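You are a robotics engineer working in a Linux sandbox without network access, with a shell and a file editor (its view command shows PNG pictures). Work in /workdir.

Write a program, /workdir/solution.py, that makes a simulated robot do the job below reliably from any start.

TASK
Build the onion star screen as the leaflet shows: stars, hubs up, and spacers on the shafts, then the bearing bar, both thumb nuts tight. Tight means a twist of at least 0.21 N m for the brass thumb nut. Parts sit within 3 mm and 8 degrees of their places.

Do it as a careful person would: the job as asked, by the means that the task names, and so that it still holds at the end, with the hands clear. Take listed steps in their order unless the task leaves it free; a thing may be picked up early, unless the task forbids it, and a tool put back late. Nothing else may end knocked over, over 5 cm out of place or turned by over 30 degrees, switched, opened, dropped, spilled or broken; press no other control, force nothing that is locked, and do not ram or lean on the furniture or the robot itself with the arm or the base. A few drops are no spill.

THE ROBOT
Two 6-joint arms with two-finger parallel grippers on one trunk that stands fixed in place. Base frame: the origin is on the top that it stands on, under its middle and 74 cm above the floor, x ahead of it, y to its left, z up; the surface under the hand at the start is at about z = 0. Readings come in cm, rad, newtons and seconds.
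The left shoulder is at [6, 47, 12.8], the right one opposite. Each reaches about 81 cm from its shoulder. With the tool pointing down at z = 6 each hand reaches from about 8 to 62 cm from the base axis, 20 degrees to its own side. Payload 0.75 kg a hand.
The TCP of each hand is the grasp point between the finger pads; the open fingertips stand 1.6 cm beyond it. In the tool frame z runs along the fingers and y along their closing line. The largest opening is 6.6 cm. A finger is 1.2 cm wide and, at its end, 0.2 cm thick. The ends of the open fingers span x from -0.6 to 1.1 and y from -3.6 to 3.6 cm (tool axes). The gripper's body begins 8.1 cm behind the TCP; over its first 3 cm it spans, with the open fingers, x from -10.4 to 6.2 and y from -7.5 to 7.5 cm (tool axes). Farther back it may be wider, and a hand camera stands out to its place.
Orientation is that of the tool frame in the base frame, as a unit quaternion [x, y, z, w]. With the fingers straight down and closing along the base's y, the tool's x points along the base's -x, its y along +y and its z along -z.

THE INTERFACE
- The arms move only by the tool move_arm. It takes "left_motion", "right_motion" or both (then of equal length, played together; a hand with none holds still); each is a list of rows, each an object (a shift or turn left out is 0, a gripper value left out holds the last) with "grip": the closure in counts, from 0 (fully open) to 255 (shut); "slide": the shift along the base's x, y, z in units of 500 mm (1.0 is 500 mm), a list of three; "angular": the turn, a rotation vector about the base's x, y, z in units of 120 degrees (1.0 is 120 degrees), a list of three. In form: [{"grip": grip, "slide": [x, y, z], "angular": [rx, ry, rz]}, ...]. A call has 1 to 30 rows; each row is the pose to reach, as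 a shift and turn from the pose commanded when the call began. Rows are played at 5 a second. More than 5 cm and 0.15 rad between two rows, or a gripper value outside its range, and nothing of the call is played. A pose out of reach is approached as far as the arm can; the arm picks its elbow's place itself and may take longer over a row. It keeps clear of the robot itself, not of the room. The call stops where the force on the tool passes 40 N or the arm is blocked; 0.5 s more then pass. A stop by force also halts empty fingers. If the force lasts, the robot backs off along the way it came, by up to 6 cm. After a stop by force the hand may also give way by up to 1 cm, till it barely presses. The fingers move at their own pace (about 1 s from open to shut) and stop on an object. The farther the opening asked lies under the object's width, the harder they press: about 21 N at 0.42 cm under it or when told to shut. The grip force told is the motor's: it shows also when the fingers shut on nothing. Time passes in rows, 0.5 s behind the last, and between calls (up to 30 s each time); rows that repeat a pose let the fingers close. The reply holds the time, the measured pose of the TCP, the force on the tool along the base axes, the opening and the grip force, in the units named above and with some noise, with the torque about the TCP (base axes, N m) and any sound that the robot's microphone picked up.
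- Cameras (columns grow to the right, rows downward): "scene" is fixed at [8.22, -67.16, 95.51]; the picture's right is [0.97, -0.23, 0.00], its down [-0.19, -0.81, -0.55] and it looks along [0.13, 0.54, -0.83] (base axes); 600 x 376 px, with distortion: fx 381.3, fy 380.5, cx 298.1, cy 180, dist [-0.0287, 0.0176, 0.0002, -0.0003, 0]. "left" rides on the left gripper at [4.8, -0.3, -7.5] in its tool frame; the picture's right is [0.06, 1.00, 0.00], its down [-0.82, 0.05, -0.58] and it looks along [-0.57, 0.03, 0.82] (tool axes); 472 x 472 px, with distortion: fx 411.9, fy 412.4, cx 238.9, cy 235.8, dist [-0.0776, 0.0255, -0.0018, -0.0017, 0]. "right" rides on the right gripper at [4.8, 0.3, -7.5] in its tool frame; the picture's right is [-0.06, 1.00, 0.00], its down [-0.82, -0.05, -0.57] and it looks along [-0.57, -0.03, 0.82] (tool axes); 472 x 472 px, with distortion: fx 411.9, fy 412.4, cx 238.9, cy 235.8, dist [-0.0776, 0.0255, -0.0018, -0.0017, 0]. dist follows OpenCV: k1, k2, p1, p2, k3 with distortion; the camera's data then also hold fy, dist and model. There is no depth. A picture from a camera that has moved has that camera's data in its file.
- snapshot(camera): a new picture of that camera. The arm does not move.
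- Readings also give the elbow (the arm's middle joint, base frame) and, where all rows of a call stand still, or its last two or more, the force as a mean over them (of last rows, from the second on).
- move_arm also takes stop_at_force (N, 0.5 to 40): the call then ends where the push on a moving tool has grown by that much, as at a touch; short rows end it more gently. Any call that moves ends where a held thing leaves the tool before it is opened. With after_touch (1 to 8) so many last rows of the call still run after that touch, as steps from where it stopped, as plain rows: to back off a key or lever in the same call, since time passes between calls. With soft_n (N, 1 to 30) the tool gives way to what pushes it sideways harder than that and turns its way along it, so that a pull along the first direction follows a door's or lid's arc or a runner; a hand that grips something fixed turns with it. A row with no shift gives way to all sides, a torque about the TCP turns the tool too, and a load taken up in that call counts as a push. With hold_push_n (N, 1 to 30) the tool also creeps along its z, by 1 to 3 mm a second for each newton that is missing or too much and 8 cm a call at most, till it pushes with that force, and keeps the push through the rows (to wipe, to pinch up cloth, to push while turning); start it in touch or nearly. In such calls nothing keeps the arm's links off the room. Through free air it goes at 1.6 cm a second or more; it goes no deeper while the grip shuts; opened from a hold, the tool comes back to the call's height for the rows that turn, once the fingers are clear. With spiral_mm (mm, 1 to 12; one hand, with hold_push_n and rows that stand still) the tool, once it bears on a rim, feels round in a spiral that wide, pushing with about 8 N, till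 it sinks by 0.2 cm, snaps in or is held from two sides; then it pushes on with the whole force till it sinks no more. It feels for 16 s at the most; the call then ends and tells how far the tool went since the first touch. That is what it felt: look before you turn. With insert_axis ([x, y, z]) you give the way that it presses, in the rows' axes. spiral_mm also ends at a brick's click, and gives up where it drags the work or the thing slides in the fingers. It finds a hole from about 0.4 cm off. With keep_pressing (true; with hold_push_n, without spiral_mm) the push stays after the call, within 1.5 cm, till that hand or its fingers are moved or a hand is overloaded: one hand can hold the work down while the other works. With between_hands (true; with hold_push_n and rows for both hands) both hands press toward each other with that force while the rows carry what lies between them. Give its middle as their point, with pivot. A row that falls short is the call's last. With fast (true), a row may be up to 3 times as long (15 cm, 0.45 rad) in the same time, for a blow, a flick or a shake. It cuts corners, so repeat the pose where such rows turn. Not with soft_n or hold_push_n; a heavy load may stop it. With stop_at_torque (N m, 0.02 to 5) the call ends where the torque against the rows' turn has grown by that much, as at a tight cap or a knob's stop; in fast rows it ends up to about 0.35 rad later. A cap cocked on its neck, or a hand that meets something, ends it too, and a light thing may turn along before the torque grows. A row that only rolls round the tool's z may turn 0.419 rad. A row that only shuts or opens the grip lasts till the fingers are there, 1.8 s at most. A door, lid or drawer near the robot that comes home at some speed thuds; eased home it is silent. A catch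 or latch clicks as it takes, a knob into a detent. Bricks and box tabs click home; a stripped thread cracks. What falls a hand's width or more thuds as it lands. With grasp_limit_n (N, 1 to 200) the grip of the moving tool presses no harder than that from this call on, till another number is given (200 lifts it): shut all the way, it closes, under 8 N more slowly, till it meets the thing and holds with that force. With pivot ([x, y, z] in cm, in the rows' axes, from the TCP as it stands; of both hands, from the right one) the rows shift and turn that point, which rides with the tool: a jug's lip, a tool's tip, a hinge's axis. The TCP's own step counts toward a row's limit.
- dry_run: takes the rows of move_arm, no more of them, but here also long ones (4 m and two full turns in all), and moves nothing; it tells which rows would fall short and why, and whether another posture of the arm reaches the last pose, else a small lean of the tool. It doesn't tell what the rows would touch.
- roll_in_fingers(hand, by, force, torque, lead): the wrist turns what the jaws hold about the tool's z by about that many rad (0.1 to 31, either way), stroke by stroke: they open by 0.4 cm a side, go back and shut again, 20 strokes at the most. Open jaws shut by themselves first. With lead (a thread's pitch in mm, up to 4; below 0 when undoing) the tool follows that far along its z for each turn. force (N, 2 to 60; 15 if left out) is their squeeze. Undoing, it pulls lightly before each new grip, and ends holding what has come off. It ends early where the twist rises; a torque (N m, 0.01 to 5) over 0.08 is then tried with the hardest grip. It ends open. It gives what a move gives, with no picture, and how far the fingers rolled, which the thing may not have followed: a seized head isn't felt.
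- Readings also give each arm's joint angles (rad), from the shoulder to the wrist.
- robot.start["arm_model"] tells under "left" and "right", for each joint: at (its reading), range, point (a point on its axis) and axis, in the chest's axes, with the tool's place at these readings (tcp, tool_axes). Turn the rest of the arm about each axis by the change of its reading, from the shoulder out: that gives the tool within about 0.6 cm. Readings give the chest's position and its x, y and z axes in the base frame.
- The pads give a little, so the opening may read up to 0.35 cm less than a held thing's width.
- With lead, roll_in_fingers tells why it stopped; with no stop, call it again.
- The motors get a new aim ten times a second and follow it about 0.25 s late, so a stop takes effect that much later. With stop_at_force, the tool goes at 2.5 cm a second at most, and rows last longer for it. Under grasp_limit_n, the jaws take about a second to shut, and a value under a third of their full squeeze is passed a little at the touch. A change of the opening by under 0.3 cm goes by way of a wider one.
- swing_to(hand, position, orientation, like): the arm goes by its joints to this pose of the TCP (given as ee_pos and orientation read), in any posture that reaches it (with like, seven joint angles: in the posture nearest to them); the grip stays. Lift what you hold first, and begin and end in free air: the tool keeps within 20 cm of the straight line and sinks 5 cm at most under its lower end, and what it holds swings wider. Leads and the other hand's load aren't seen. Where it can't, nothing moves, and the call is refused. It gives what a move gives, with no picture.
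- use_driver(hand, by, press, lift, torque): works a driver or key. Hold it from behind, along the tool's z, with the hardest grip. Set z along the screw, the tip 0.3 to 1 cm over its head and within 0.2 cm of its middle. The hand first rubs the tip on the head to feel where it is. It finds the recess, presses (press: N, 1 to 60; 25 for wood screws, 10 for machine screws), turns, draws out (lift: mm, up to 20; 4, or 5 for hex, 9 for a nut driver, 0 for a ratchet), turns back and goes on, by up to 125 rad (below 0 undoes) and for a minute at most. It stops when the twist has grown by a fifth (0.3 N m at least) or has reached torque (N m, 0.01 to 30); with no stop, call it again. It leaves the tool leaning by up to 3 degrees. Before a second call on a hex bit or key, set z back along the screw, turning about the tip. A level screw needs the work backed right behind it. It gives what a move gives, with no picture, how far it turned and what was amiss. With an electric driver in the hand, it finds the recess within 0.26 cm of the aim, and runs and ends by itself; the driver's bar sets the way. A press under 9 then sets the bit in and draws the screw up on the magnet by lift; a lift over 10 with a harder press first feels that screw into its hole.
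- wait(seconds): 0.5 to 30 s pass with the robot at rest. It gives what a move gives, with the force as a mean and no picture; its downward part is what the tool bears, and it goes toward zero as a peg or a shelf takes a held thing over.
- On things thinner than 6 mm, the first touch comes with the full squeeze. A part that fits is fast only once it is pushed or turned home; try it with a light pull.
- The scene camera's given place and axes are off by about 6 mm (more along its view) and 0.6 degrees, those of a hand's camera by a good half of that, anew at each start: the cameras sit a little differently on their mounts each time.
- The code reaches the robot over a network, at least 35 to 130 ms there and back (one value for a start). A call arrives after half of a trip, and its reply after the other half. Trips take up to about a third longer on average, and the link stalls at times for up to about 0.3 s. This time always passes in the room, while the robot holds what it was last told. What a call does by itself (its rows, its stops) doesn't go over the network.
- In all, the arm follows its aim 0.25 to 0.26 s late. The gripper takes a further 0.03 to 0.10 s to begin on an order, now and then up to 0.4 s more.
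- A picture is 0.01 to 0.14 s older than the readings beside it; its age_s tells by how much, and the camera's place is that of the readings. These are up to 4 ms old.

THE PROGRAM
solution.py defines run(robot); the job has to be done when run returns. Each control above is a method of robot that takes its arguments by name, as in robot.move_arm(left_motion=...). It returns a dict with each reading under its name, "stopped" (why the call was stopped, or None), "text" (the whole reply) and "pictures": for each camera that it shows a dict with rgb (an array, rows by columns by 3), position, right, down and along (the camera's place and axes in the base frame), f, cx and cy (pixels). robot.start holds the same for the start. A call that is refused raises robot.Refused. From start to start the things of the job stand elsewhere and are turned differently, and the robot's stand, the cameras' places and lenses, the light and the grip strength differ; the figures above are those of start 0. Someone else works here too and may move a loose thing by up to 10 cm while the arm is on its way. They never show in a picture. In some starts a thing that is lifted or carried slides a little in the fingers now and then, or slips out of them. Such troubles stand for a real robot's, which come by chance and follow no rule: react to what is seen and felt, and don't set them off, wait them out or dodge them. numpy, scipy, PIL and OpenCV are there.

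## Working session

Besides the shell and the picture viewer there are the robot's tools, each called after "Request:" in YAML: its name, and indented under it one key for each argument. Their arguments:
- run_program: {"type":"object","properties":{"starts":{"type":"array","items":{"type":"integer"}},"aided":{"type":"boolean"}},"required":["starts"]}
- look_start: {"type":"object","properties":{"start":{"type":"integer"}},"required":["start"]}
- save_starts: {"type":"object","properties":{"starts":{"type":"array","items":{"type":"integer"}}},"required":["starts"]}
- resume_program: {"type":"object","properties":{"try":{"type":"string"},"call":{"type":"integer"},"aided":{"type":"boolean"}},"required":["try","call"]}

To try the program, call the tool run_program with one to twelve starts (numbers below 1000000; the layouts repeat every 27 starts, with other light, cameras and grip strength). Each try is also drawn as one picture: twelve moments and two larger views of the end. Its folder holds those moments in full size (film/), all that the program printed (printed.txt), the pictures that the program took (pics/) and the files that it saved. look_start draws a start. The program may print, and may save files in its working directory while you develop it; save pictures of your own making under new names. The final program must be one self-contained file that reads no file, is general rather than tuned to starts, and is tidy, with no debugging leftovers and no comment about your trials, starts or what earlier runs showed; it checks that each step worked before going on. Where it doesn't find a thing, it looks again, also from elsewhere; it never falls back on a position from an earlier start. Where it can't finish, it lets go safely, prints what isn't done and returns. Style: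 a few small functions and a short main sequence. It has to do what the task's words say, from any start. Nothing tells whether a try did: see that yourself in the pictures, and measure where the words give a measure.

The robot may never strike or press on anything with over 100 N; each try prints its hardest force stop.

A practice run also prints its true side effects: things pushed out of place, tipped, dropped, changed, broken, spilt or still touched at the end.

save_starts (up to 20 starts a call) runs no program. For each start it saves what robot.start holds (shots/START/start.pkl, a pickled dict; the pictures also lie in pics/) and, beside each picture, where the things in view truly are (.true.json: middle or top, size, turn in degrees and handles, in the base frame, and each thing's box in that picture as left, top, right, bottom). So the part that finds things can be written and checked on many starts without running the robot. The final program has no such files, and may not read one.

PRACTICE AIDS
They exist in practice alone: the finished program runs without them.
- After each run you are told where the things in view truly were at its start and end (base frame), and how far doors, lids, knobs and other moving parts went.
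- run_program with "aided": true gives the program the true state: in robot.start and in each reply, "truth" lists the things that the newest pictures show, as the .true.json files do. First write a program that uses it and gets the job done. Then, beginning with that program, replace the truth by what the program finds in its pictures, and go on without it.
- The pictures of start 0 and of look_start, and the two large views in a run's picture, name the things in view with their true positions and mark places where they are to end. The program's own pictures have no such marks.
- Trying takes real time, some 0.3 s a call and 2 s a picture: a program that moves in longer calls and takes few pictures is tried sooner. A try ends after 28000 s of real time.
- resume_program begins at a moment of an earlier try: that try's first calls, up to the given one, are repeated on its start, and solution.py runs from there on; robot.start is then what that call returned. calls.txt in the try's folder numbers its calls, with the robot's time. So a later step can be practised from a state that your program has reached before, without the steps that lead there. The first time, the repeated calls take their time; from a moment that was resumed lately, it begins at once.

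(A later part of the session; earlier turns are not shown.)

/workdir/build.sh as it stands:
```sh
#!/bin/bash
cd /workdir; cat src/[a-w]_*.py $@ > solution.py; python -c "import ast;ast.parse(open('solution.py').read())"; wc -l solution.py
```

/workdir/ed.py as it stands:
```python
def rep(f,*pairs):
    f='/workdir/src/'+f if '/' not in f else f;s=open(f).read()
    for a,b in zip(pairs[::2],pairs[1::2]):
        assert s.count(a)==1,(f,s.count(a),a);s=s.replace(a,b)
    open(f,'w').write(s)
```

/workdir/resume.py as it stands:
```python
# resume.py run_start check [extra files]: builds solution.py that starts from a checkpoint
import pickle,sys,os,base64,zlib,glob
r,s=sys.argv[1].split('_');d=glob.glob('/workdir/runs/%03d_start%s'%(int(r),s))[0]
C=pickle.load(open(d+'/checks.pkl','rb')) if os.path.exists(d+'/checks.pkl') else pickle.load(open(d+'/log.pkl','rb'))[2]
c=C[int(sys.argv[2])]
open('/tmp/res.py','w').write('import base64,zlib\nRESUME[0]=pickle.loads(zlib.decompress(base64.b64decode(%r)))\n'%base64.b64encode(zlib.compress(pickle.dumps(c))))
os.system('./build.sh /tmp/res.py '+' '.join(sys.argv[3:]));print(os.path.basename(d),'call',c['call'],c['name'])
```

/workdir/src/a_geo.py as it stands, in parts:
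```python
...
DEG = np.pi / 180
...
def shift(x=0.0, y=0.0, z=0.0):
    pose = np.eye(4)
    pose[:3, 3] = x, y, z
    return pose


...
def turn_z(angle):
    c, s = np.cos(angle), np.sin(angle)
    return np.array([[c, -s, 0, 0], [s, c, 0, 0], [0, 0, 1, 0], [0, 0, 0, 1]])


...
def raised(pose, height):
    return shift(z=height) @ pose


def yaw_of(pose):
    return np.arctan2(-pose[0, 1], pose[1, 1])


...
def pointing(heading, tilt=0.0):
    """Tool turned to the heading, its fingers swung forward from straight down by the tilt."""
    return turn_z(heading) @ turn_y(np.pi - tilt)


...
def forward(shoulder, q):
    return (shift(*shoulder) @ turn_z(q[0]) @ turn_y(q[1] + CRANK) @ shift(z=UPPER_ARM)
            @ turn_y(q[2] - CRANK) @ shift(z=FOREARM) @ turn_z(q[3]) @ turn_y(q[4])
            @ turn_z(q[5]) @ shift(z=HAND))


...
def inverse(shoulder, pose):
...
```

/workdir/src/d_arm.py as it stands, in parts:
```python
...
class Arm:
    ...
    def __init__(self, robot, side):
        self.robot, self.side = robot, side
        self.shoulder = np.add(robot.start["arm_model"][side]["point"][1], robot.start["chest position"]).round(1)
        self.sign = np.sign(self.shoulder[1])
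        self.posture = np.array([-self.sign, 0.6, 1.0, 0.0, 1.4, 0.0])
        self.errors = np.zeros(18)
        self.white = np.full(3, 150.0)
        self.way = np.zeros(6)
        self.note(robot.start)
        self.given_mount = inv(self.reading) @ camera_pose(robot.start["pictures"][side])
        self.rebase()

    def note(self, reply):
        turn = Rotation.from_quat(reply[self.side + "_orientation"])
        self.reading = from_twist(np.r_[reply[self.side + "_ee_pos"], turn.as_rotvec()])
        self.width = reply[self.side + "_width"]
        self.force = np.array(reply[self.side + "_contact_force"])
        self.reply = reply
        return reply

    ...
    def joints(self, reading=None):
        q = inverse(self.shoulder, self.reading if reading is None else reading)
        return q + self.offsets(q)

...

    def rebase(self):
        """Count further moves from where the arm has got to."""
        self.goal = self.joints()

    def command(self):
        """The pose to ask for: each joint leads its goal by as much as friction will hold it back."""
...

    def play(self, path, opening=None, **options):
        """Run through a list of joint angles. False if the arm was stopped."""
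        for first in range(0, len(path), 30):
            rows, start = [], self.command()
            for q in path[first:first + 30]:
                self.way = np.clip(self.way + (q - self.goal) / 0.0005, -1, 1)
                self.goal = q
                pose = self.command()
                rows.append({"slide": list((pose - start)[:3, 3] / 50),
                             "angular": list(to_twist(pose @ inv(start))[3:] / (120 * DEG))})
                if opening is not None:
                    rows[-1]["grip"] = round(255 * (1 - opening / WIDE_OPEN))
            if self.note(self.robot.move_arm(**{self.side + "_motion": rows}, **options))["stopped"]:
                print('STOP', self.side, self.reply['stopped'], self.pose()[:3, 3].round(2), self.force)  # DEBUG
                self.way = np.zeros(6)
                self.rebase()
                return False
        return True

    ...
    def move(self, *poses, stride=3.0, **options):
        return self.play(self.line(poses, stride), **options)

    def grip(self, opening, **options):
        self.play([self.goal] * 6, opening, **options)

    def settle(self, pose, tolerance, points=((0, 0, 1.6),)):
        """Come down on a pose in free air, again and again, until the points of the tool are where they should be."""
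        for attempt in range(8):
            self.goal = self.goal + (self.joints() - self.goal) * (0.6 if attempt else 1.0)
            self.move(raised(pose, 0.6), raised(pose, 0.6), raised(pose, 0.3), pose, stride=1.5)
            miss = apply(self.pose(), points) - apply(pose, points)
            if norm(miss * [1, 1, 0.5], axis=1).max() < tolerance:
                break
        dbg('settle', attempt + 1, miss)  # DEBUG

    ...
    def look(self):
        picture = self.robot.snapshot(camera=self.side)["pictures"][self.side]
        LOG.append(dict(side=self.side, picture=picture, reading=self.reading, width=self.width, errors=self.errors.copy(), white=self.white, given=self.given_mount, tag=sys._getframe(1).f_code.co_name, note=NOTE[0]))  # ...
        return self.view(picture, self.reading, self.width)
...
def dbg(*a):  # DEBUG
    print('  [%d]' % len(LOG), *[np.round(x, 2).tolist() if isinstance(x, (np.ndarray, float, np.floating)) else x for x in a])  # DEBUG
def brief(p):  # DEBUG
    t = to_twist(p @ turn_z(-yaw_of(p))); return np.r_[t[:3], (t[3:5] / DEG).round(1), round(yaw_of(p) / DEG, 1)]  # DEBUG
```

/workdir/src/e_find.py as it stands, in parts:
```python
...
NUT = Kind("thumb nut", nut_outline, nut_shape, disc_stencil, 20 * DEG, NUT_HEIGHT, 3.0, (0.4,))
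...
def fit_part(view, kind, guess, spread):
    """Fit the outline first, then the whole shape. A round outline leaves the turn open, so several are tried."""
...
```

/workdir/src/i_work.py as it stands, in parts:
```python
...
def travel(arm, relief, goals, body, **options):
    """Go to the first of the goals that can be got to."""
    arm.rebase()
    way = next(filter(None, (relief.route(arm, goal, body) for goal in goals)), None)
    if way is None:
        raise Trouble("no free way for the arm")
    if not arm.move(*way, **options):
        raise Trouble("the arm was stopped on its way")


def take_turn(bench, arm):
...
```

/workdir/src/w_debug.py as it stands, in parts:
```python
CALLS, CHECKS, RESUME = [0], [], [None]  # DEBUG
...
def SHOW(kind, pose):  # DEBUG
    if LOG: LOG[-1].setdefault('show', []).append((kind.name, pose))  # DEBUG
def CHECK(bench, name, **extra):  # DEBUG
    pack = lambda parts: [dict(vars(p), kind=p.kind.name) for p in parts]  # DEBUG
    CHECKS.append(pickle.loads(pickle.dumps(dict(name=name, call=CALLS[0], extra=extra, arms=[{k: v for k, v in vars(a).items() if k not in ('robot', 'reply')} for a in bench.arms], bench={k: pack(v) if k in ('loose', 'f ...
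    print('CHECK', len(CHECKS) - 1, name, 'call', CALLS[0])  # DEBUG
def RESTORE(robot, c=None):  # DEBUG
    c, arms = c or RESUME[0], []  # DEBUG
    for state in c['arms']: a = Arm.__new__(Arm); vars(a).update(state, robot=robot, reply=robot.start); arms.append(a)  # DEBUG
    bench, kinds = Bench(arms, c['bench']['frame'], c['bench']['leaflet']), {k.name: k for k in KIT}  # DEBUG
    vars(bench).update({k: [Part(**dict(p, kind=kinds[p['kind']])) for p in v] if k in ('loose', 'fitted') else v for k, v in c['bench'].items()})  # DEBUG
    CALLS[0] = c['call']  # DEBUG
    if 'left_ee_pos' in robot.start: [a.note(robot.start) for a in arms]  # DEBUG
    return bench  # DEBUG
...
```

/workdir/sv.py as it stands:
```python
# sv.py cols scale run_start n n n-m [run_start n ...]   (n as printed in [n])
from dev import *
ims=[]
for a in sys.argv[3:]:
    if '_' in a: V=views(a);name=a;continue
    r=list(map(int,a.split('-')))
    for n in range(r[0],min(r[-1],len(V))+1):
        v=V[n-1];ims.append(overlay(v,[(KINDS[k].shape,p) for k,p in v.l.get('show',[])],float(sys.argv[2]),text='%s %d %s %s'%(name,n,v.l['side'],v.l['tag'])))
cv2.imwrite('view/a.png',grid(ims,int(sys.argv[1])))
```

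```bash
cd /workdir
cat > src/x_nut2.py <<'E'
def work(robot):
    bench = RESTORE(robot)
    left, arm = bench.arms
    pose, hold = RESUME[0]['extra'].values()
    def tell(tag):
        r = arm.reply
        dbg(tag, brief(inv(pose) @ arm.pose() @ inv(hold)), arm.force, r['right_moment'][2], arm.width, r['right_grasp_force'], r['stopped'], r['time'], [v for k, v in r.items() if 'sound' in k or 'heard' in k])
    def roll(to, sink=0.0, step=0.4, **options):
        end = inverse(arm.shoulder, raised(forward(arm.shoulder, arm.goal), -sink)); end[5] = to
        return arm.play(list(np.linspace(arm.goal, end, int(abs(to - arm.goal[5]) / step) + 2)[1:]), **options)
    z = 0.78
    roll(2.2, fast=True); tell('first')
    for k in range(12):
        arm.grip(4.2)
        arm.rebase()
        arm.move(raised(pose @ turn_z(yaw_of(inv(pose) @ arm.pose() @ inv(hold))) @ hold, z + 0.2))
        roll(-2.2, fast=True)
        f = fit_part(arm.look(), NUT, raised(pose, z), [.15, .15, .3, .01, .01, .3]); SHOW(NUT, f.pose)
        z = (f.pose - pose)[2, 3]
        dbg('nut', brief(inv(pose) @ f.pose), f.support)
        arm.grip(0); tell('shut')
        if z < 0.14:
            break
        roll(2.2, 0.09, fast=True, stop_at_torque=0.3); tell('rolled'); z -= 0.09
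    CHECK(bench, 'nearly', pose=pose, hold=hold)
    for k in range(3):
        if not roll(2.2, step=0.1, stop_at_torque=0.08):
            break
        tell('free'); arm.grip(4.2); roll(-2.2, fast=True); arm.grip(0)
    tell('touch')
    for k in range(10):
        roll(arm.goal[5] + 0.04 * (1 + k // 5 * 2), step=0.02); tell(k)
        f = fit_part(arm.look(), NUT, pose, [.15, .15, .3, .01, .01, .3]); dbg('nut', brief(inv(pose) @ f.pose), f.support)
    arm.grip(4.2); tell('end'); print(arm.reply.keys())
E
python resume.py 15_0 1 src/x_nut2.py
```

```text
1186 solution.py
015_start0 call 110 nut on
```

Request:
resume_program:
  try: "015_start0"
  call: 110

```text
start 0: the program ran to its end; ended at 332 s after 89 calls; force stops 0; side effects: none; picture: runs/016_start0/film.png
truly, at the start (base frame, cm): cleaning star middle [13.8, 24.6, 1.1], turned 81.0 degrees; hex spacer middle [38.9, -20.4, 1.1], turned 113.0 degrees; cleaning star middle [9.7, -13.1, 1.1], turned 162.0 degrees; hex spacer middle [23.1, -5.9, 1.1], turned 88.0 degrees; cleaning star middle [30.4, 19.3, 1.1], turned -176.0 degrees; hex spacer middle [42.6, -12.5, 1.1], turned -20.0 degrees; cleaning star middle [47.2, -47.1, 1.1], turned -90.0 degrees; hex spacer middle [48.2, -11.1, 1.1], turned -115.0 degrees; cleaning star middle [14.0, 4.1, 1.1], turned 159.0 degrees; hex spacer middle [57.5, 27.0, 1.1], turned -88.0 degrees; cleaning star middle [35.0, -45.3, 1.1], turned -33.0 degrees; hex spacer middle [47.2, -29.2, 1.1], turned 58.0 degrees; cleaning star middle [27.0, -28.5, 1.1], turned 58.0 degrees; hex spacer middle [39.3, -1.6, 1.1], turned -29.0 degrees; cleaning star middle [32.9, 34.0, 1.1], turned 151.0 degrees; bearing bar middle [48.8, 21.7,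 1.8], turned -90.0 degrees
truly, at the end (base frame, cm): cleaning star middle [13.8, 24.6, 1.1], turned 81.0 degrees; hex spacer middle [38.9, -20.4, 1.1], turned 113.0 degrees; cleaning star middle [9.7, -13.1, 1.1], turned 162.0 degrees; hex spacer middle [23.1, -5.9, 1.1], turned 88.0 degrees; cleaning star middle [30.4, 19.3, 1.1], turned -176.0 degrees; hex spacer middle [42.6, -12.5, 1.1], turned -20.0 degrees; cleaning star middle [47.2, -47.1, 1.1], turned -90.0 degrees; hex spacer middle [48.2, -11.1, 1.1], turned -115.0 degrees; cleaning star middle [14.0, 4.1, 1.1], turned 159.0 degrees; hex spacer middle [57.5, 27.0, 1.1], turned -88.0 degrees; cleaning star middle [35.0, -45.3, 1.1], turned -33.0 degrees; hex spacer middle [47.2, -29.2, 1.1], turned 58.0 degrees; cleaning star middle [27.0, -28.5, 1.1], turned 58.0 degrees; cleaning star middle [32.9, 34.0, 1.1], turned 151.0 degrees; bearing bar middle [32.5, -5.9, 13.4], turned -90.0 degrees; brass thumb nut middle [32.5, -17.8, 14.6], turned 156.0 degrees
he commanded pose is now the measured one [ 32.07 -17.44  16.33] [0.1 0.1 0.8]
  [11] touch [-0.1, 0.42, 0.7, 1.5, 0.3, -93.9] [0.1, 0.1, 0.8] -0.02 2.78 21.1 stopped in row 10 (right hand): the torque grew by the amount asked; the commanded pose is now the measured one 313.9 []
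  [11] 0 [-0.1, 0.45, 0.71, 1.5, 0.3, -95.1] [-1.2, -2.4, 0.1] 0.2 2.78 20.8 None 315.1 []
  [12] nut [-0.02, 0.15, 0.01, 0.1, 0.3, 6.3] 0.96
  [12] 1 [-0.03, 0.87, 0.71, 1.8, 0.2, -98.2] [-0.1, 2.4, 0.2] 0.0 2.5 20.8 None 316.4 []
  [13] nut [-0.01, 0.16, 0.0, -0.1, 0.3, 6.1] 0.95
  [13] 2 [0.02, 1.18, 0.72, 1.8, -0.1, -100.5] [3.0, 6.6, 0.9] -0.03 2.18 21.0 None 317.8 []
  [14] nut [-0.01, 0.17, 0.02, -0.0, 0.2, 6.1] 0.96
  [14] 3 [0.05, 1.21, 0.73, 1.9, -0.2, -102.2] [1.4, 6.5, -0.2] 0.05 2.18 21.1 None 319.1 []
  [15] nut [-0.0, 0.16, 0.02, -0.0, 0.3, 6.1] 0.96
  [15] 4 [0.09, 1.23, 0.73, 2.0, -0.2, -104.4] [2.0, 5.2, -0.1] 0.08 2.11 20.8 None 320.5 []
  [16] nut [0.02, 0.13, 0.01, -0.1, 0.2, 6.2] 0.97
  [16] 5 [0.05, 1.84, 0.82, 2.3, -0.2, -110.4] [-0.9, 4.8, -0.5] 0.04 0.0 8.2 None 322.4 []
  [17] nut [0.0, 0.0, 0.0, 0.0, 0.0, -0.0] 0.0
STOP right stopped in row 1 (right hand): the held thing left the tool; the commanded pose is now the measured one [ 31.17 -16.35  16.45] [0.3 1.8 1.2]
  [17] 6 [-0.08, 1.87, 0.82, 2.4, 0.1, -110.8] [0.3, 1.8, 1.2] -0.01 0.0 16.8 stopped in row 1 (right hand): the held thing left the tool; the commanded pose is now the measured one 323.3 []
  [18] nut [0.0, 0.0, 0.0, 0.0, 0.0, -0.0] 0.0
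  [18] 7 [-0.08, 1.88, 0.82, 2.4, 0.0, -117.3] [0.1, 1.7, 2.3] -0.02 0.0 16.3 None 325.2 []
  [19] nut [0.0, 0.0, 0.0, 0.0, 0.0, -0.0] 0.0
  [19] 8 [-0.06, 1.9, 0.82, 2.4, -0.1, -124.5] [1.1, 2.5, 2.5] 0.04 0.0 16.4 None 327.3 []
  [20] nut [0.0, 0.0, 0.0, 0.0, 0.0, -0.0] 0.0
  [20] 9 [-0.13, 1.95, 0.8, 2.3, 0.1, -131.3] [-1.4, -0.7, -1.3] 0.02 0.0 16.3 None 329.4 []
  [21] nut [0.0, 0.0, 0.0, 0.0, 0.0, -0.0] 0.0
  [21] end [-0.15, 2.0, 0.8, 2.0, 0.1, -131.5] [-1.4, -0.8, -1.0] -0.03 4.19 0.1 None 331.9 []
dict_keys(['stopped', 'text', 'time', 'left_ee_pos', 'left_orientation', 'left_contact_force', 'left_mean force', 'left_moment', 'left_width', 'left_grasp_force', 'left_joint angles', 'left_elbow', 'right_ee_pos', 'right_orientation', 'right_contact_force', 'right_mean force', 'right_moment', 'right_width', 'right_grasp_force', 'right_joint angles', 'right_elbow', "right joints allow a turn about the tool's z of", 'chest position', 'chest axes', 'pictures'])
```

```bash
cd /workdir; head -42 runs/016_start0/printed.txt | sed 's/; the commanded pose is now the measured one//' | cut -c1-200; python sv.py 5 0.6 16_0 8-17
```

```text
  [0] first [0.03, 0.17, 0.72, -1.2, 0.8, -127.6] [-0.4, -0.9, 3.0] 0.04 2.91 21.4 None 180.1 []
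  [1] nut [0.09, 0.05, 0.74, 0.2, 0.3, 12.8] 0.94
  [1] shut [0.14, -0.05, 1.63, -1.6, 0.4, 124.1] [5.2, 6.4, 3.4] -0.03 2.72 21.3 None 188.5 []
  [1] rolled [0.08, 0.22, 1.54, 0.8, -0.6, -128.0] [2.5, 5.6, 7.8] -0.01 2.69 20.8 None 191.5 []
  [2] nut [0.11, 0.03, 0.65, 0.1, 0.3, 4.1] 0.95
  [2] shut [-0.02, 0.09, 0.34, -1.5, 2.1, 124.6] [-2.1, -0.6, -0.2] -0.01 2.91 21.1 None 199.7 []
  [2] rolled [-0.03, 0.04, 0.26, -0.1, 1.2, -127.5] [1.6, 2.5, 4.2] 0.0 2.91 21.5 None 202.7 []
  [3] nut [0.1, 0.03, 0.56, 0.2, 0.3, -7.3] 0.94
  [3] shut [-0.02, 0.12, 1.39, -2.1, 1.3, 124.4] [5.6, 6.7, 0.6] -0.04 2.72 21.3 None 210.8 []
  [3] rolled [-0.01, 0.05, 1.29, 0.7, -0.9, -128.0] [3.2, 4.1, 8.1] 0.0 2.72 21.4 None 213.8 []
  [4] nut [0.1, 0.01, 0.5, 0.0, 0.4, 9.3] 0.94
  [4] shut [0.17, -0.05, 0.62, -1.8, 1.7, 124.7] [2.5, 1.6, 2.0] 0.01 2.88 21.1 None 222.1 []
  [4] rolled [0.07, 0.24, 0.52, 0.0, 0.2, -127.3] [2.8, 4.2, 8.3] -0.03 2.82 20.6 None 225.1 []
  [5] nut [0.1, 0.02, 0.38, 0.2, 0.3, -6.3] 0.93
  [5] shut [0.27, -0.12, 1.77, -1.1, 0.2, 124.1] [2.3, 3.8, 1.5] -0.06 0.0 16.1 None 233.4 []
  [5] rolled [0.43, 0.07, 1.59, 0.6, -1.7, -128.0] [4.9, 6.9, 14.4] 0.02 0.0 16.9 None 236.7 []
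  [6] nut [0.1, 0.03, 0.45, 0.3, 0.1, 9.5] 0.96
  [6] shut [-0.42, 0.55, -0.35, 0.0, 0.8, 125.2] [2.7, 1.1, 4.4] -0.02 2.69 21.2 None 245.3 []
  [6] rolled [-0.19, -0.27, -0.31, -0.5, 1.2, -126.8] [3.3, -2.2, 4.6] 0.1 2.72 21.1 None 249.1 []
  [7] nut [0.08, 0.03, 0.35, 0.1, 0.5, -9.1] 0.96
  [7] shut [0.69, -0.54, 1.22, -1.5, -0.9, 124.1] [8.6, 4.8, 4.1] 0.04 2.34 21.4 None 257.5 []
STOP right stopped in row 5 (right hand): the held thing left the tool [ 33.49 -18.97  16.8 ] [ 0.8 -0.2 -0.7]
  [7] rolled [0.02, -1.69, 1.17, -1.7, 1.4, 49.6] [0.8, -0.2, -0.7] 0.01 0.0 16.3 stopped in row 5 (right hand): the held thing left the tool 259.2 []
  [8] nut [0.09, 0.03, 0.36, 0.2, 0.2, -6.4] 0.95
  [8] shut [-0.4, 0.56, 0.37, 1.3, 1.0, 124.5] [-2.6, -2.0, -0.4] 0.07 2.91 20.9 None 266.2 []
  [8] rolled [-0.05, 0.02, 0.28, -0.2, 1.3, -127.7] [0.8, -0.7, -0.5] 0.09 2.72 21.0 None 269.2 []
  [9] nut [0.09, 0.05, 0.26, 0.2, 0.2, 4.1] 0.96
  [9] shut [-0.06, 0.19, 0.75, -0.8, 0.5, 124.8] [-0.5, 1.9, -0.2] 0.06 2.91 21.4 None 277.6 []
  [9] rolled [-0.05, -0.03, 0.65, 0.0, 0.1, -127.6] [1.8, 3.3, 11.7] 0.03 2.91 20.9 None 280.6 []
  [10] nut [0.1, 0.02, 0.21, 0.1, 0.4, 0.7] 0.96
  [10] shut [-0.04, 0.14, 0.38, -1.1, 2.0, 124.3] [-4.2, -4.7, -0.2] 0.0 2.72 20.9 None 288.8 []
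  [10] rolled [-0.04, 0.03, 0.2, -0.1, 0.6, -128.1] [3.5, 2.2, 11.7] 0.02 2.72 21.0 None 291.8 []
  [11] nut [0.11, 0.02, 0.09, 0.2, 0.2, 9.6] 0.95
  [11] shut [0.18, -0.04, 0.81, -1.1, 0.5, 124.7] [4.3, 7.1, 1.5] -0.04 2.88 21.1 None 300.0 []
CHECK 0 nearly call 176
STOP right stopped in row 10 (right hand): the torque grew by the amount asked [ 32.07 -17.44  16.33] [0.1 0.1 0.8]
  [11] touch [-0.1, 0.42, 0.7, 1.5, 0.3, -93.9] [0.1, 0.1, 0.8] -0.02 2.78 21.1 stopped in row 10 (right hand): the torque grew by the amount asked 313.9 []
  [11] 0 [-0.1, 0.45, 0.71, 1.5, 0.3, -95.1] [-1.2, -2.4, 0.1] 0.2 2.78 20.8 None 315.1 []
  [12] nut [-0.02, 0.15, 0.01, 0.1, 0.3, 6.3] 0.96
  [12] 1 [-0.03, 0.87, 0.71, 1.8, 0.2, -98.2] [-0.1, 2.4, 0.2] 0.0 2.5 20.8 None 316.4 []
  [13] nut [-0.01, 0.16, 0.0, -0.1, 0.3, 6.1] 0.95
  [13] 2 [0.02, 1.18, 0.72, 1.8, -0.1, -100.5] [3.0, 6.6, 0.9] -0.03 2.18 21.0 None 317.8 []
```

View /workdir/view/a.png

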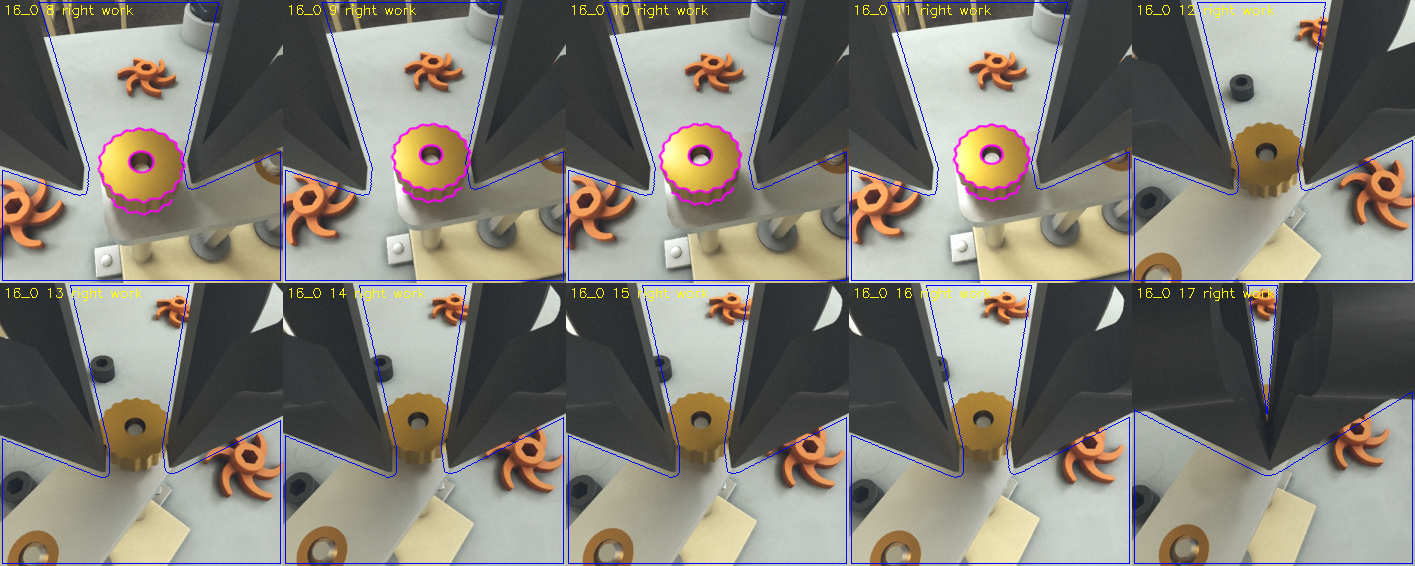

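```bash
cd /workdir && python - <<'E'
from ed import rep
rep('d_arm.py','''    def rebase(self):
        """Count further moves from where the arm has got to."""
        self.goal = self.joints()
''','''    def rebase(self, share=1.0):
        """Count further moves from where the arm has got to."""
        self.goal = self.goal + share * (self.joints() - self.goal)
''','''[side])
        self.rebase()
''','''[side])
        self.goal = self.joints()
''',
"def play(self, path, opening=None, **options):","def play(self, path, opening=None, slack=False, **options):",
"/ 0.0005, -1, 1)\n","/ 0.0005, -1, 1) * (not slack)\n",
'''            self.goal = self.goal + (self.joints() - self.goal) * (0.6 if attempt else 1.0)
''','','''                break
        dbg('settle\'''','''                break
            self.rebase(0.6 if attempt else 0.9)
        dbg('settle\'''')
rep('i_work.py','''    arm.rebase()
    way = next''','''    way = next''','''stopped on its way")
''','''stopped on its way")
    arm.rebase()
''')
E
cat > src/x_nut3.py <<'E'
def work(robot):
    bench = RESTORE(robot)
    left, arm = bench.arms
    pose, hold = RESUME[0]['extra'].values()
    def tell(tag):
        r = arm.reply
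        dbg(tag, (inv(arm.pose()) @ pose)[:3, 3], arm.joints()[5] / DEG, arm.goal[5] / DEG, arm.force, r['right_moment'][2], arm.width, (r['stopped'] or '')[20:60])
    def roll(to, step=0.4, **options):
        end = arm.goal.copy(); end[5] = to
        return arm.play(list(np.linspace(arm.goal, end, int(abs(to - arm.goal[5]) / step) + 2)[1:]), slack=True, **options)
    def see():
        f = fit_part(arm.look(), NUT, pose, [.15, .15, .3, .01, .01, .3]); dbg('nut', brief(inv(pose) @ f.pose), f.support); SHOW(NUT, f.pose)
    arm.grip(4.6); roll(-0.5)
    for k in range(3):
        heading = yaw_of(inv(pose) @ arm.pose())
        grasp = pose @ shift(z=0.3) @ pointing(heading) @ shift(-0.25, 0, -1.6)
        arm.settle(grasp, 0.12)
        arm.grip(0, slack=True); tell('shut'); see()
        if not roll(0.7, step=0.1, stop_at_torque=0.1): break
        tell('free'); arm.grip(4.6, slack=True); roll(-0.5)
    tell('touch'); see()
    arm.grip(4.6, slack=True); roll(0)
    arm.settle(pose @ shift(z=0.3) @ pointing(yaw_of(inv(pose) @ arm.pose())) @ shift(-0.25, 0, -1.6), 0.12)
    arm.grip(0, slack=True); tell('shut'); see()
    CHECK(bench, 'seated', pose=pose, hold=hold)
    for k in range(12):
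        roll(arm.goal[5] + 0.015 * (1 + k // 6 * 2), step=0.01); tell(k)
        if k % 2: see()
    arm.grip(4.2); tell('end')
E
python resume.py 16_0 0 src/x_nut3.py
```

```text
1181 solution.py
016_start0 call 176 nearly
```

Request:
resume_program:
  try: "016_start0"
  call: 176

```text
start 0: the program ran to its end; ended at 302 s after 2 calls; force stops 0; side effects: none; picture: runs/017_start0/film.png
truly, at the start (base frame, cm): cleaning star middle [13.8, 24.6, 1.1], turned 81.0 degrees; hex spacer middle [38.9, -20.4, 1.1], turned 113.0 degrees; cleaning star middle [9.7, -13.1, 1.1], turned 162.0 degrees; hex spacer middle [23.1, -5.9, 1.1], turned 88.0 degrees; cleaning star middle [30.4, 19.3, 1.1], turned -176.0 degrees; hex spacer middle [42.6, -12.5, 1.1], turned -20.0 degrees; cleaning star middle [47.2, -47.1, 1.1], turned -90.0 degrees; hex spacer middle [48.2, -11.1, 1.1], turned -115.0 degrees; cleaning star middle [14.0, 4.1, 1.1], turned 159.0 degrees; hex spacer middle [57.5, 27.0, 1.1], turned -88.0 degrees; cleaning star middle [35.0, -45.3, 1.1], turned -33.0 degrees; hex spacer middle [47.2, -29.2, 1.1], turned 58.0 degrees; cleaning star middle [27.0, -28.5, 1.1], turned 58.0 degrees; hex spacer middle [39.3, -1.6, 1.1], turned -29.0 degrees; cleaning star middle [32.9, 34.0, 1.1], turned 151.0 degrees; bearing bar middle [48.8, 21.7, 1.8], turned -90.0 degrees
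truly, at the end (base frame, cm): cleaning star middle [13.8, 24.6, 1.1], turned 81.0 degrees; hex spacer middle [38.9, -20.4, 1.1], turned 113.0 degrees; cleaning star middle [9.7, -13.1, 1.1], turned 162.0 degrees; hex spacer middle [23.1, -5.9, 1.1], turned 88.0 degrees; cleaning star middle [30.4, 19.3, 1.1], turned -176.0 degrees; hex spacer middle [42.6, -12.5, 1.1], turned -20.0 degrees; cleaning star middle [47.2, -47.1, 1.1], turned -90.0 degrees; hex spacer middle [48.2, -11.1, 1.1], turned -115.0 degrees; cleaning star middle [14.0, 4.1, 1.1], turned 159.0 degrees; hex spacer middle [57.5, 27.0, 1.1], turned -88.0 degrees; cleaning star middle [35.0, -45.3, 1.1], turned -33.0 degrees; hex spacer middle [47.2, -29.2, 1.1], turned 58.0 degrees; cleaning star middle [27.0, -28.5, 1.1], turned 58.0 degrees; cleaning star middle [32.9, 34.0, 1.1], turned 151.0 degrees; bearing bar middle [32.5, -5.9, 13.4], turned -90.0 degrees; brass thumb nut middle [32.5, -17.8, 14.7], turned -8.0 degrees
Traceback (most recent call last):
  File "solution.py", line 1146, in run
    work(Counting(robot))  # DEBUG
    ~~~~^^^^^^^^^^^^^^^^^
  File "solution.py", line 1165, in work
    arm.grip(4.6); roll(-0.5)
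                   ~~~~^^^^^^
  File "solution.py", line 1162, in roll
    return arm.play(list(np.linspace(arm.goal, end, int(abs(to - arm.goal[5]) / step) + 2)[1:]), slack=True, **options)
           ~~~~~~~~^^^^^^^^^^^^^^^^^^^^^^^^^^^^^^^^^^^^^^^^^^^^^^^^^^^^^^^^^^^^^^^^^^^^^^^^^^^^^^^^^^^^^^^^^^^^^^^^^^^^
  File "solution.py", line 410, in play
    if self.note(self.robot.move_arm(**{self.side + "_motion": rows}, **options))["stopped"]:
                 ~~~~~~~~~~~~~~~~~~~^^^^^^^^^^^^^^^^^^^^^^^^^^^^^^^^^^^^^^^^^^^^
  File "solution.py", line 1127, in g
    reply = getattr(s.r, n)(**k); CALLS[0] += 1; return reply  # DEBUG
Refused: row 1 steps farther than a row can; nothing moved
```

```bash
cd /workdir; head -20 runs/017_start0/printed.txt | cut -c1-170
```

```text
Traceback (most recent call last):
  File "solution.py", line 1146, in run
    work(Counting(robot))  # DEBUG
    ~~~~^^^^^^^^^^^^^^^^^
  File "solution.py", line 1165, in work
    arm.grip(4.6); roll(-0.5)
                   ~~~~^^^^^^
  File "solution.py", line 1162, in roll
    return arm.play(list(np.linspace(arm.goal, end, int(abs(to - arm.goal[5]) / step) + 2)[1:]), slack=True, **options)
           ~~~~~~~~^^^^^^^^^^^^^^^^^^^^^^^^^^^^^^^^^^^^^^^^^^^^^^^^^^^^^^^^^^^^^^^^^^^^^^^^^^^^^^^^^^^^^^^^^^^^^^^^^^^^
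  File "solution.py", line 410, in play
    if self.note(self.robot.move_arm(**{self.side + "_motion": rows}, **options))["stopped"]:
                 ~~~~~~~~~~~~~~~~~~~^^^^^^^^^^^^^^^^^^^^^^^^^^^^^^^^^^^^^^^^^^^^
  File "solution.py", line 1127, in g
    reply = getattr(s.r, n)(**k); CALLS[0] += 1; return reply  # DEBUG
```

```bash
cd /workdir && sed -i 's/roll(-0.5)/roll(-0.5, fast=True)/; s/roll(0)/roll(0, fast=True)/' src/x_nut3.py && python resume.py 16_0 0 src/x_nut3.py
```

```text
1181 solution.py
016_start0 call 176 nearly
```

Request:
resume_program:
  try: "016_start0"
  call: 176

```text
start 0: the program ran to its end; ended at 363 s after 46 calls; force stops 0; side effects: none; picture: runs/018_start0/film.png
truly, at the start (base frame, cm): cleaning star middle [13.8, 24.6, 1.1], turned 81.0 degrees; hex spacer middle [38.9, -20.4, 1.1], turned 113.0 degrees; cleaning star middle [9.7, -13.1, 1.1], turned 162.0 degrees; hex spacer middle [23.1, -5.9, 1.1], turned 88.0 degrees; cleaning star middle [30.4, 19.3, 1.1], turned -176.0 degrees; hex spacer middle [42.6, -12.5, 1.1], turned -20.0 degrees; cleaning star middle [47.2, -47.1, 1.1], turned -90.0 degrees; hex spacer middle [48.2, -11.1, 1.1], turned -115.0 degrees; cleaning star middle [14.0, 4.1, 1.1], turned 159.0 degrees; hex spacer middle [57.5, 27.0, 1.1], turned -88.0 degrees; cleaning star middle [35.0, -45.3, 1.1], turned -33.0 degrees; hex spacer middle [47.2, -29.2, 1.1], turned 58.0 degrees; cleaning star middle [27.0, -28.5, 1.1], turned 58.0 degrees; hex spacer middle [39.3, -1.6, 1.1], turned -29.0 degrees; cleaning star middle [32.9, 34.0, 1.1], turned 151.0 degrees; bearing bar middle [48.8, 21.7, 1.8], turned -90.0 degrees
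truly, at the end (base frame, cm): cleaning star middle [13.8, 24.6, 1.1], turned 81.0 degrees; hex spacer middle [38.9, -20.4, 1.1], turned 113.0 degrees; cleaning star middle [9.7, -13.1, 1.1], turned 162.0 degrees; hex spacer middle [23.1, -5.9, 1.1], turned 88.0 degrees; cleaning star middle [30.4, 19.3, 1.1], turned -176.0 degrees; hex spacer middle [42.6, -12.5, 1.1], turned -20.0 degrees; cleaning star middle [47.2, -47.1, 1.1], turned -90.0 degrees; hex spacer middle [48.2, -11.1, 1.1], turned -115.0 degrees; cleaning star middle [14.0, 4.1, 1.1], turned 159.0 degrees; hex spacer middle [57.5, 27.0, 1.1], turned -88.0 degrees; cleaning star middle [35.0, -45.3, 1.1], turned -33.0 degrees; hex spacer middle [47.2, -29.2, 1.1], turned 58.0 degrees; cleaning star middle [27.0, -28.5, 1.1], turned 58.0 degrees; cleaning star middle [32.9, 34.0, 1.1], turned 151.0 degrees; bearing bar middle [32.5, -5.9, 13.4], turned -90.0 degrees; brass thumb nut middle [32.5, -17.8, 14.6], turned 132.0 degrees
  [0] settle 1 [[0.11, -0.01, 0.04]]
  [0] shut [0.33, -0.07, 1.93] -30.37 -29.29 [-3.6, -2.4, 1.4] 0.05 2.91 
  [1] nut [-0.02, 0.01, 0.11, -0.0, 0.3, 11.1] 0.98
  [1] free [0.26, -0.09, 1.9] 38.33 40.11 [5.7, 3.9, 2.3] 0.05 2.91 
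  [1] settle 2 [[-0.0, 0.02, 0.05]]
  [1] shut [0.28, -0.04, 1.94] -28.19 -28.2 [-3.1, -2.7, 0.3] 0.0 2.72 
  [2] nut [-0.01, 0.01, 0.08, -0.2, 0.3, -0.8] 0.98
  [2] free [0.17, -0.04, 1.94] 40.29 40.11 [-2.2, -4.6, -2.4] 0.04 2.72 
  [2] settle 1 [[-0.09, 0.04, 0.14]]
  [2] shut [0.27, -0.06, 2.02] -29.3 -28.85 [2.7, 1.4, -0.3] 0.06 2.91 
  [3] nut [-0.03, 0.02, 0.05, -0.2, 0.3, 10.9] 0.97
  [3] free [0.18, -0.08, 2.04] 39.86 40.11 [-2.8, -4.2, -1.1] 0.11 2.91 
  [3] touch [0.37, -0.0, 1.95] -28.66 -28.65 [6.0, 7.4, 2.4] 0.01 4.61 
  [4] nut [-0.03, 0.01, 0.03, -0.1, 0.3, 2.6] 0.96
  [4] settle 1 [[0.02, -0.07, 0.04]]
  [4] shut [0.22, -0.08, 1.9] -0.66 -0.54 [-2.8, -2.2, 0.2] 0.03 2.91 
  [5] nut [-0.05, 0.06, 0.01, -0.2, 0.3, 2.6] 0.94
CHECK 0 seated call 203
  [5] 0 [0.22, -0.08, 1.9] -0.51 0.32 [-4.7, -4.4, -1.8] 0.12 2.91 
  [5] 1 [0.21, -0.08, 1.9] 0.5 1.18 [-3.4, -4.3, -2.6] 0.13 2.91 
  [6] nut [-0.06, 0.06, 0.01, -0.2, 0.2, 1.4] 0.95
  [6] 2 [0.22, -0.08, 1.9] 1.21 2.04 [-2.3, -2.9, -4.2] 0.12 2.91 
  [6] 3 [0.22, -0.08, 1.9] 2.48 2.89 [-1.0, -1.1, -1.1] 0.08 2.91 
  [7] nut [-0.05, 0.06, 0.01, -0.2, 0.3, -0.5] 0.94
  [7] 4 [0.21, -0.08, 1.9] 3.63 3.75 [0.7, 0.7, -0.2] 0.09 2.91 
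  [7] 5 [0.21, -0.08, 1.91] 3.78 4.61 [-2.8, -1.9, -3.2] 0.13 2.91 
  [8] nut [-0.05, 0.06, 0.01, -0.2, 0.3, -1.6] 0.95
  [8] 6 [0.2, -0.09, 1.9] 6.27 7.19 [0.3, -0.5, 0.4] 0.16 2.91 
  [8] 7 [0.18, -0.08, 1.9] 8.79 9.77 [2.9, 2.5, 1.0] 0.15 2.91 
  [9] nut [-0.05, 0.07, 0.0, -0.2, 0.3, -5.7] 0.96
  [9] 8 [0.17, -0.08, 1.91] 11.35 12.35 [0.1, -0.5, 0.2] 0.16 2.91 
  [9] 9 [0.14, -0.08, 1.94] 14.09 14.93 [4.5, 3.6, 0.1] 0.15 2.88 
  [10] nut [-0.05, 0.08, 0.03, -0.1, 0.2, 11.9] 0.95
  [10] 10 [0.12, -0.08, 1.95] 17.15 17.51 [0.9, 0.4, -0.5] 0.11 2.88 
  [10] 11 [0.08, -0.08, 1.96] 20.33 20.08 [-4.0, -3.8, -1.1] -0.03 2.82 
  [11] nut [-0.05, 0.09, 0.03, 0.0, 0.2, 11.6] 0.96
  [11] end [0.13, 0.03, 1.99] 20.72 20.08 [-2.0, -3.1, -3.3] 0.0 4.22
```

```bash
cd /workdir; head -20 runs/018_start0/printed.txt | cut -c1-170
```

```text
  [0] settle 1 [[0.11, -0.01, 0.04]]
  [0] shut [0.33, -0.07, 1.93] -30.37 -29.29 [-3.6, -2.4, 1.4] 0.05 2.91 
  [1] nut [-0.02, 0.01, 0.11, -0.0, 0.3, 11.1] 0.98
  [1] free [0.26, -0.09, 1.9] 38.33 40.11 [5.7, 3.9, 2.3] 0.05 2.91 
  [1] settle 2 [[-0.0, 0.02, 0.05]]
  [1] shut [0.28, -0.04, 1.94] -28.19 -28.2 [-3.1, -2.7, 0.3] 0.0 2.72 
  [2] nut [-0.01, 0.01, 0.08, -0.2, 0.3, -0.8] 0.98
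  [2] free [0.17, -0.04, 1.94] 40.29 40.11 [-2.2, -4.6, -2.4] 0.04 2.72 
  [2] settle 1 [[-0.09, 0.04, 0.14]]
  [2] shut [0.27, -0.06, 2.02] -29.3 -28.85 [2.7, 1.4, -0.3] 0.06 2.91 
  [3] nut [-0.03, 0.02, 0.05, -0.2, 0.3, 10.9] 0.97
  [3] free [0.18, -0.08, 2.04] 39.86 40.11 [-2.8, -4.2, -1.1] 0.11 2.91 
  [3] touch [0.37, -0.0, 1.95] -28.66 -28.65 [6.0, 7.4, 2.4] 0.01 4.61 
  [4] nut [-0.03, 0.01, 0.03, -0.1, 0.3, 2.6] 0.96
  [4] settle 1 [[0.02, -0.07, 0.04]]
  [4] shut [0.22, -0.08, 1.9] -0.66 -0.54 [-2.8, -2.2, 0.2] 0.03 2.91 
  [5] nut [-0.05, 0.06, 0.01, -0.2, 0.3, 2.6] 0.94
CHECK 0 seated call 203
  [5] 0 [0.22, -0.08, 1.9] -0.51 0.32 [-4.7, -4.4, -1.8] 0.12 2.91 
  [5] 1 [0.21, -0.08, 1.9] 0.5 1.18 [-3.4, -4.3, -2.6] 0.13 2.91 
```

```bash
cd /workdir && cat > src/x_nut4.py <<'E'
def work(robot):
    bench = RESTORE(robot)
    left, arm = bench.arms
    pose, hold = RESUME[0]['extra'].values()
    def tell(tag):
        r = arm.reply
        f = fit_part(arm.look(), NUT, pose, [.15, .15, .3, .01, .01, .3]); SHOW(NUT, f.pose)
        dbg(tag, (inv(arm.pose()) @ f.pose)[:3, 3], 'q', arm.joints()[5] / DEG, 'nut', -yaw_of(f.pose) / DEG % 20, 'ph', yaw_of(inv(f.pose) @ arm.pose()) / DEG % 20, 'M', r['right_moment'][2], arm.width, (r['stopped'] or '')[10:60])
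    def roll(by, step=0.4, **options):
        here = forward(arm.shoulder, arm.goal) @ shift(0.25)
        return arm.play([inverse(arm.shoulder, here @ turn_z(a) @ shift(-0.25)) for a in np.linspace(0, by, int(abs(by) / step) + 2)[1:]], slack=True, **options)
    def regrip(h=None):
        arm.grip(4.6, slack=True)
        arm.settle(pose @ shift(z=0.3) @ pointing(H) @ shift(-0.25, 0, -1.6), 0.15)
        arm.grip(0, slack=True); tell('shut')
    H = yaw_of(inv(pose) @ arm.pose())
    tell('start')
    for k in range(8):
        roll(16 * DEG, 0.1, stop_at_torque=0.25); tell(k)
        regrip()
    arm.note(robot.roll_in_fingers(hand='right', by=1.5, force=60, torque=0.4, lead=1.25)); tell('rif')
    print([l for l in arm.reply['text'].split('\n') if not l.startswith(('left_', 'right_', 'chest'))])
E
python resume.py 18_0 0 src/x_nut4.py
```

```text
1174 solution.py
018_start0 call 203 seated
```

Request:
resume_program:
  try: "018_start0"
  call: 203

```text
start 0: the program ran to its end; ended at 418 s after 52 calls; force stops 0; side effects: none; picture: runs/019_start0/film.png
truly, at the start (base frame, cm): cleaning star middle [13.8, 24.6, 1.1], turned 81.0 degrees; hex spacer middle [38.9, -20.4, 1.1], turned 113.0 degrees; cleaning star middle [9.7, -13.1, 1.1], turned 162.0 degrees; hex spacer middle [23.1, -5.9, 1.1], turned 88.0 degrees; cleaning star middle [30.4, 19.3, 1.1], turned -176.0 degrees; hex spacer middle [42.6, -12.5, 1.1], turned -20.0 degrees; cleaning star middle [47.2, -47.1, 1.1], turned -90.0 degrees; hex spacer middle [48.2, -11.1, 1.1], turned -115.0 degrees; cleaning star middle [14.0, 4.1, 1.1], turned 159.0 degrees; hex spacer middle [57.5, 27.0, 1.1], turned -88.0 degrees; cleaning star middle [35.0, -45.3, 1.1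], turned -33.0 degrees; hex spacer middle [47.2, -29.2, 1.1], turned 58.0 degrees; cleaning star middle [27.0, -28.5, 1.1], turned 58.0 degrees; hex spacer middle [39.3, -1.6, 1.1], turned -29.0 degrees; cleaning star middle [32.9, 34.0, 1.1], turned 151.0 degrees; bearing bar middle [48.8, 21.7, 1.8], turned -90.0 degrees
truly, at the end (base frame, cm): cleaning star middle [13.8, 24.6, 1.1], turned 81.0 degrees; hex spacer middle [38.9, -20.4, 1.1], turned 113.0 degrees; cleaning star middle [9.7, -13.1, 1.1], turned 162.0 degrees; hex spacer middle [23.1, -5.9, 1.1], turned 88.0 degrees; cleaning star middle [30.4, 19.3, 1.1], turned -176.0 degrees; hex spacer middle [42.6, -12.5, 1.1], turned -20.0 degrees; cleaning star middle [47.2, -47.1, 1.1], turned -90.0 degrees; hex spacer middle [48.2, -11.1, 1.1], turned -115.0 degrees; cleaning star middle [14.0, 4.1, 1.1], turned 159.0 degrees; hex spacer middle [57.5, 27.0, 1.1], turned -88.0 degrees; cleaning star middle [35.0, -45.3, 1.1], turned -33.0 degrees; hex spacer middle [47.2, -29.2, 1.1], turned 58.0 degrees; cleaning star middle [27.0, -28.5, 1.1], turned 58.0 degrees; cleaning star middle [32.9, 34.0, 1.1], turned 151.0 degrees; bearing bar middle [32.5, -5.9, 13.4], turned -90.0 degrees; brass thumb nut middle [32.5, -17.8, 14.6], turned 115.0 degrees
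rew by the amount asked; the commanded pose is now the measured one [ 32.29 -17.7   15.62] [-1.8 -3.3  1.1]
  [6] 2 [-0.03, -0.01, 1.83] q 11.38 nut 0.6 ph 17.33 M 0.06 2.88  row 3 (right hand): the torque grew by the amount
  [6] settle 1 [[-0.0, 0.0, -0.15]]
  [7] shut [0.32, -0.03, 1.67] q -2.07 nut 0.54 ph 10.36 M 0.06 2.72 
STOP right stopped in row 3 (right hand): the torque grew by the amount asked; the commanded pose is now the measured one [ 32.52 -17.48  15.48] [-0.7 -0.2 -0.2]
  [8] 3 [0.29, -0.02, 1.67] q 0.44 nut 3.54 ph 11.0 M -0.1 2.72  row 3 (right hand): the torque grew by the amount
  [8] settle 1 [[-0.09, -0.05, -0.17]]
  [9] shut [0.2, -0.03, 1.69] q -2.3 nut 3.54 ph 13.86 M 0.01 2.72 
STOP right stopped in row 3 (right hand): the torque grew by the amount asked; the commanded pose is now the measured one [ 32.42 -17.57  15.5 ] [-1.   1.   0.4]
  [10] 4 [0.18, -0.02, 1.69] q 1.28 nut 3.68 ph 10.51 M -0.1 2.72  row 3 (right hand): the torque grew by the amount
  [10] settle 1 [[-0.02, -0.02, -0.27]]
  [11] shut [0.34, -0.03, 1.59] q -2.11 nut 3.61 ph 13.57 M -0.03 2.72 
STOP right stopped in row 3 (right hand): the torque grew by the amount asked; the commanded pose is now the measured one [ 32.51 -17.49  15.4 ] [-1.2 -1.1  0.5]
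  [12] 5 [0.28, -0.02, 1.6] q 1.23 nut 3.74 ph 10.56 M -0.11 2.72  row 3 (right hand): the torque grew by the amount
  [12] settle 1 [[0.01, -0.06, -0.22]]
  [13] shut [0.14, -0.03, 1.61] q -2.18 nut 3.7 ph 13.91 M 0.03 2.72 
STOP right stopped in row 3 (right hand): the torque grew by the amount asked; the commanded pose is now the measured one [ 32.4  -17.6   15.41] [-1.3 -1.   0.7]
  [14] 6 [0.15, -0.02, 1.62] q 2.03 nut 3.84 ph 9.94 M -0.05 2.72  row 3 (right hand): the torque grew by the amount
  [14] settle 1 [[0.01, -0.06, -0.18]]
  [15] shut [0.25, -0.03, 1.67] q -2.19 nut 3.8 ph 13.87 M 0.01 2.72 
STOP right stopped in row 3 (right hand): the torque grew by the amount asked; the commanded pose is now the measured one [ 32.47 -17.57  15.5 ] [-0.5  0.3 -0.5]
  [16] 7 [0.23, -0.02, 1.67] q 1.37 nut 3.93 ph 10.51 M -0.11 2.72  row 3 (right hand): the torque grew by the amount
  [16] settle 1 [[-0.03, -0.06, -0.2]]
  [17] shut [0.23, -0.03, 1.63] q -1.99 nut 3.9 ph 13.96 M 0.04 2.72 
  [18] rif [-0.33, -0.03, 1.68] q 21.47 nut 4.34 ph 11.2 M 0.0 4.22 at the wrist rose to the torque asked for
['time: 418.2', 'fingers rolled: 0.419', 'strokes: 2', 'stopped: the twist at the wrist rose to the torque asked for']
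```

```bash
cd /workdir; grep -v "STOP\|settle" runs/019_start0/printed.txt | head -7 | cut -c1-150
```

```text
  [1] start [0.27, -0.02, 1.88] q -0.68 nut 17.01 ph 6.13 M 0.03 2.91 
  [2] 0 [0.16, -0.0, 1.9] q 14.89 nut 8.55 ph 2.29 M 0.14 2.91 
  [3] shut [0.24, -0.02, 1.91] q -1.26 nut 8.55 ph 18.29 M 0.13 2.88 
  [4] 1 [0.19, -0.01, 1.92] q 13.85 nut 16.01 ph 10.82 M 0.17 2.91 
  [5] shut [0.21, -0.02, 1.82] q -0.92 nut 16.09 ph 4.94 M 0.07 2.82 
  [6] 2 [-0.03, -0.01, 1.83] q 11.38 nut 0.6 ph 17.33 M 0.06 2.88  row 3 (right hand): the torque grew by the amount
  [7] shut [0.32, -0.03, 1.67] q -2.07 nut 0.54 ph 10.36 M 0.06 2.72 
```

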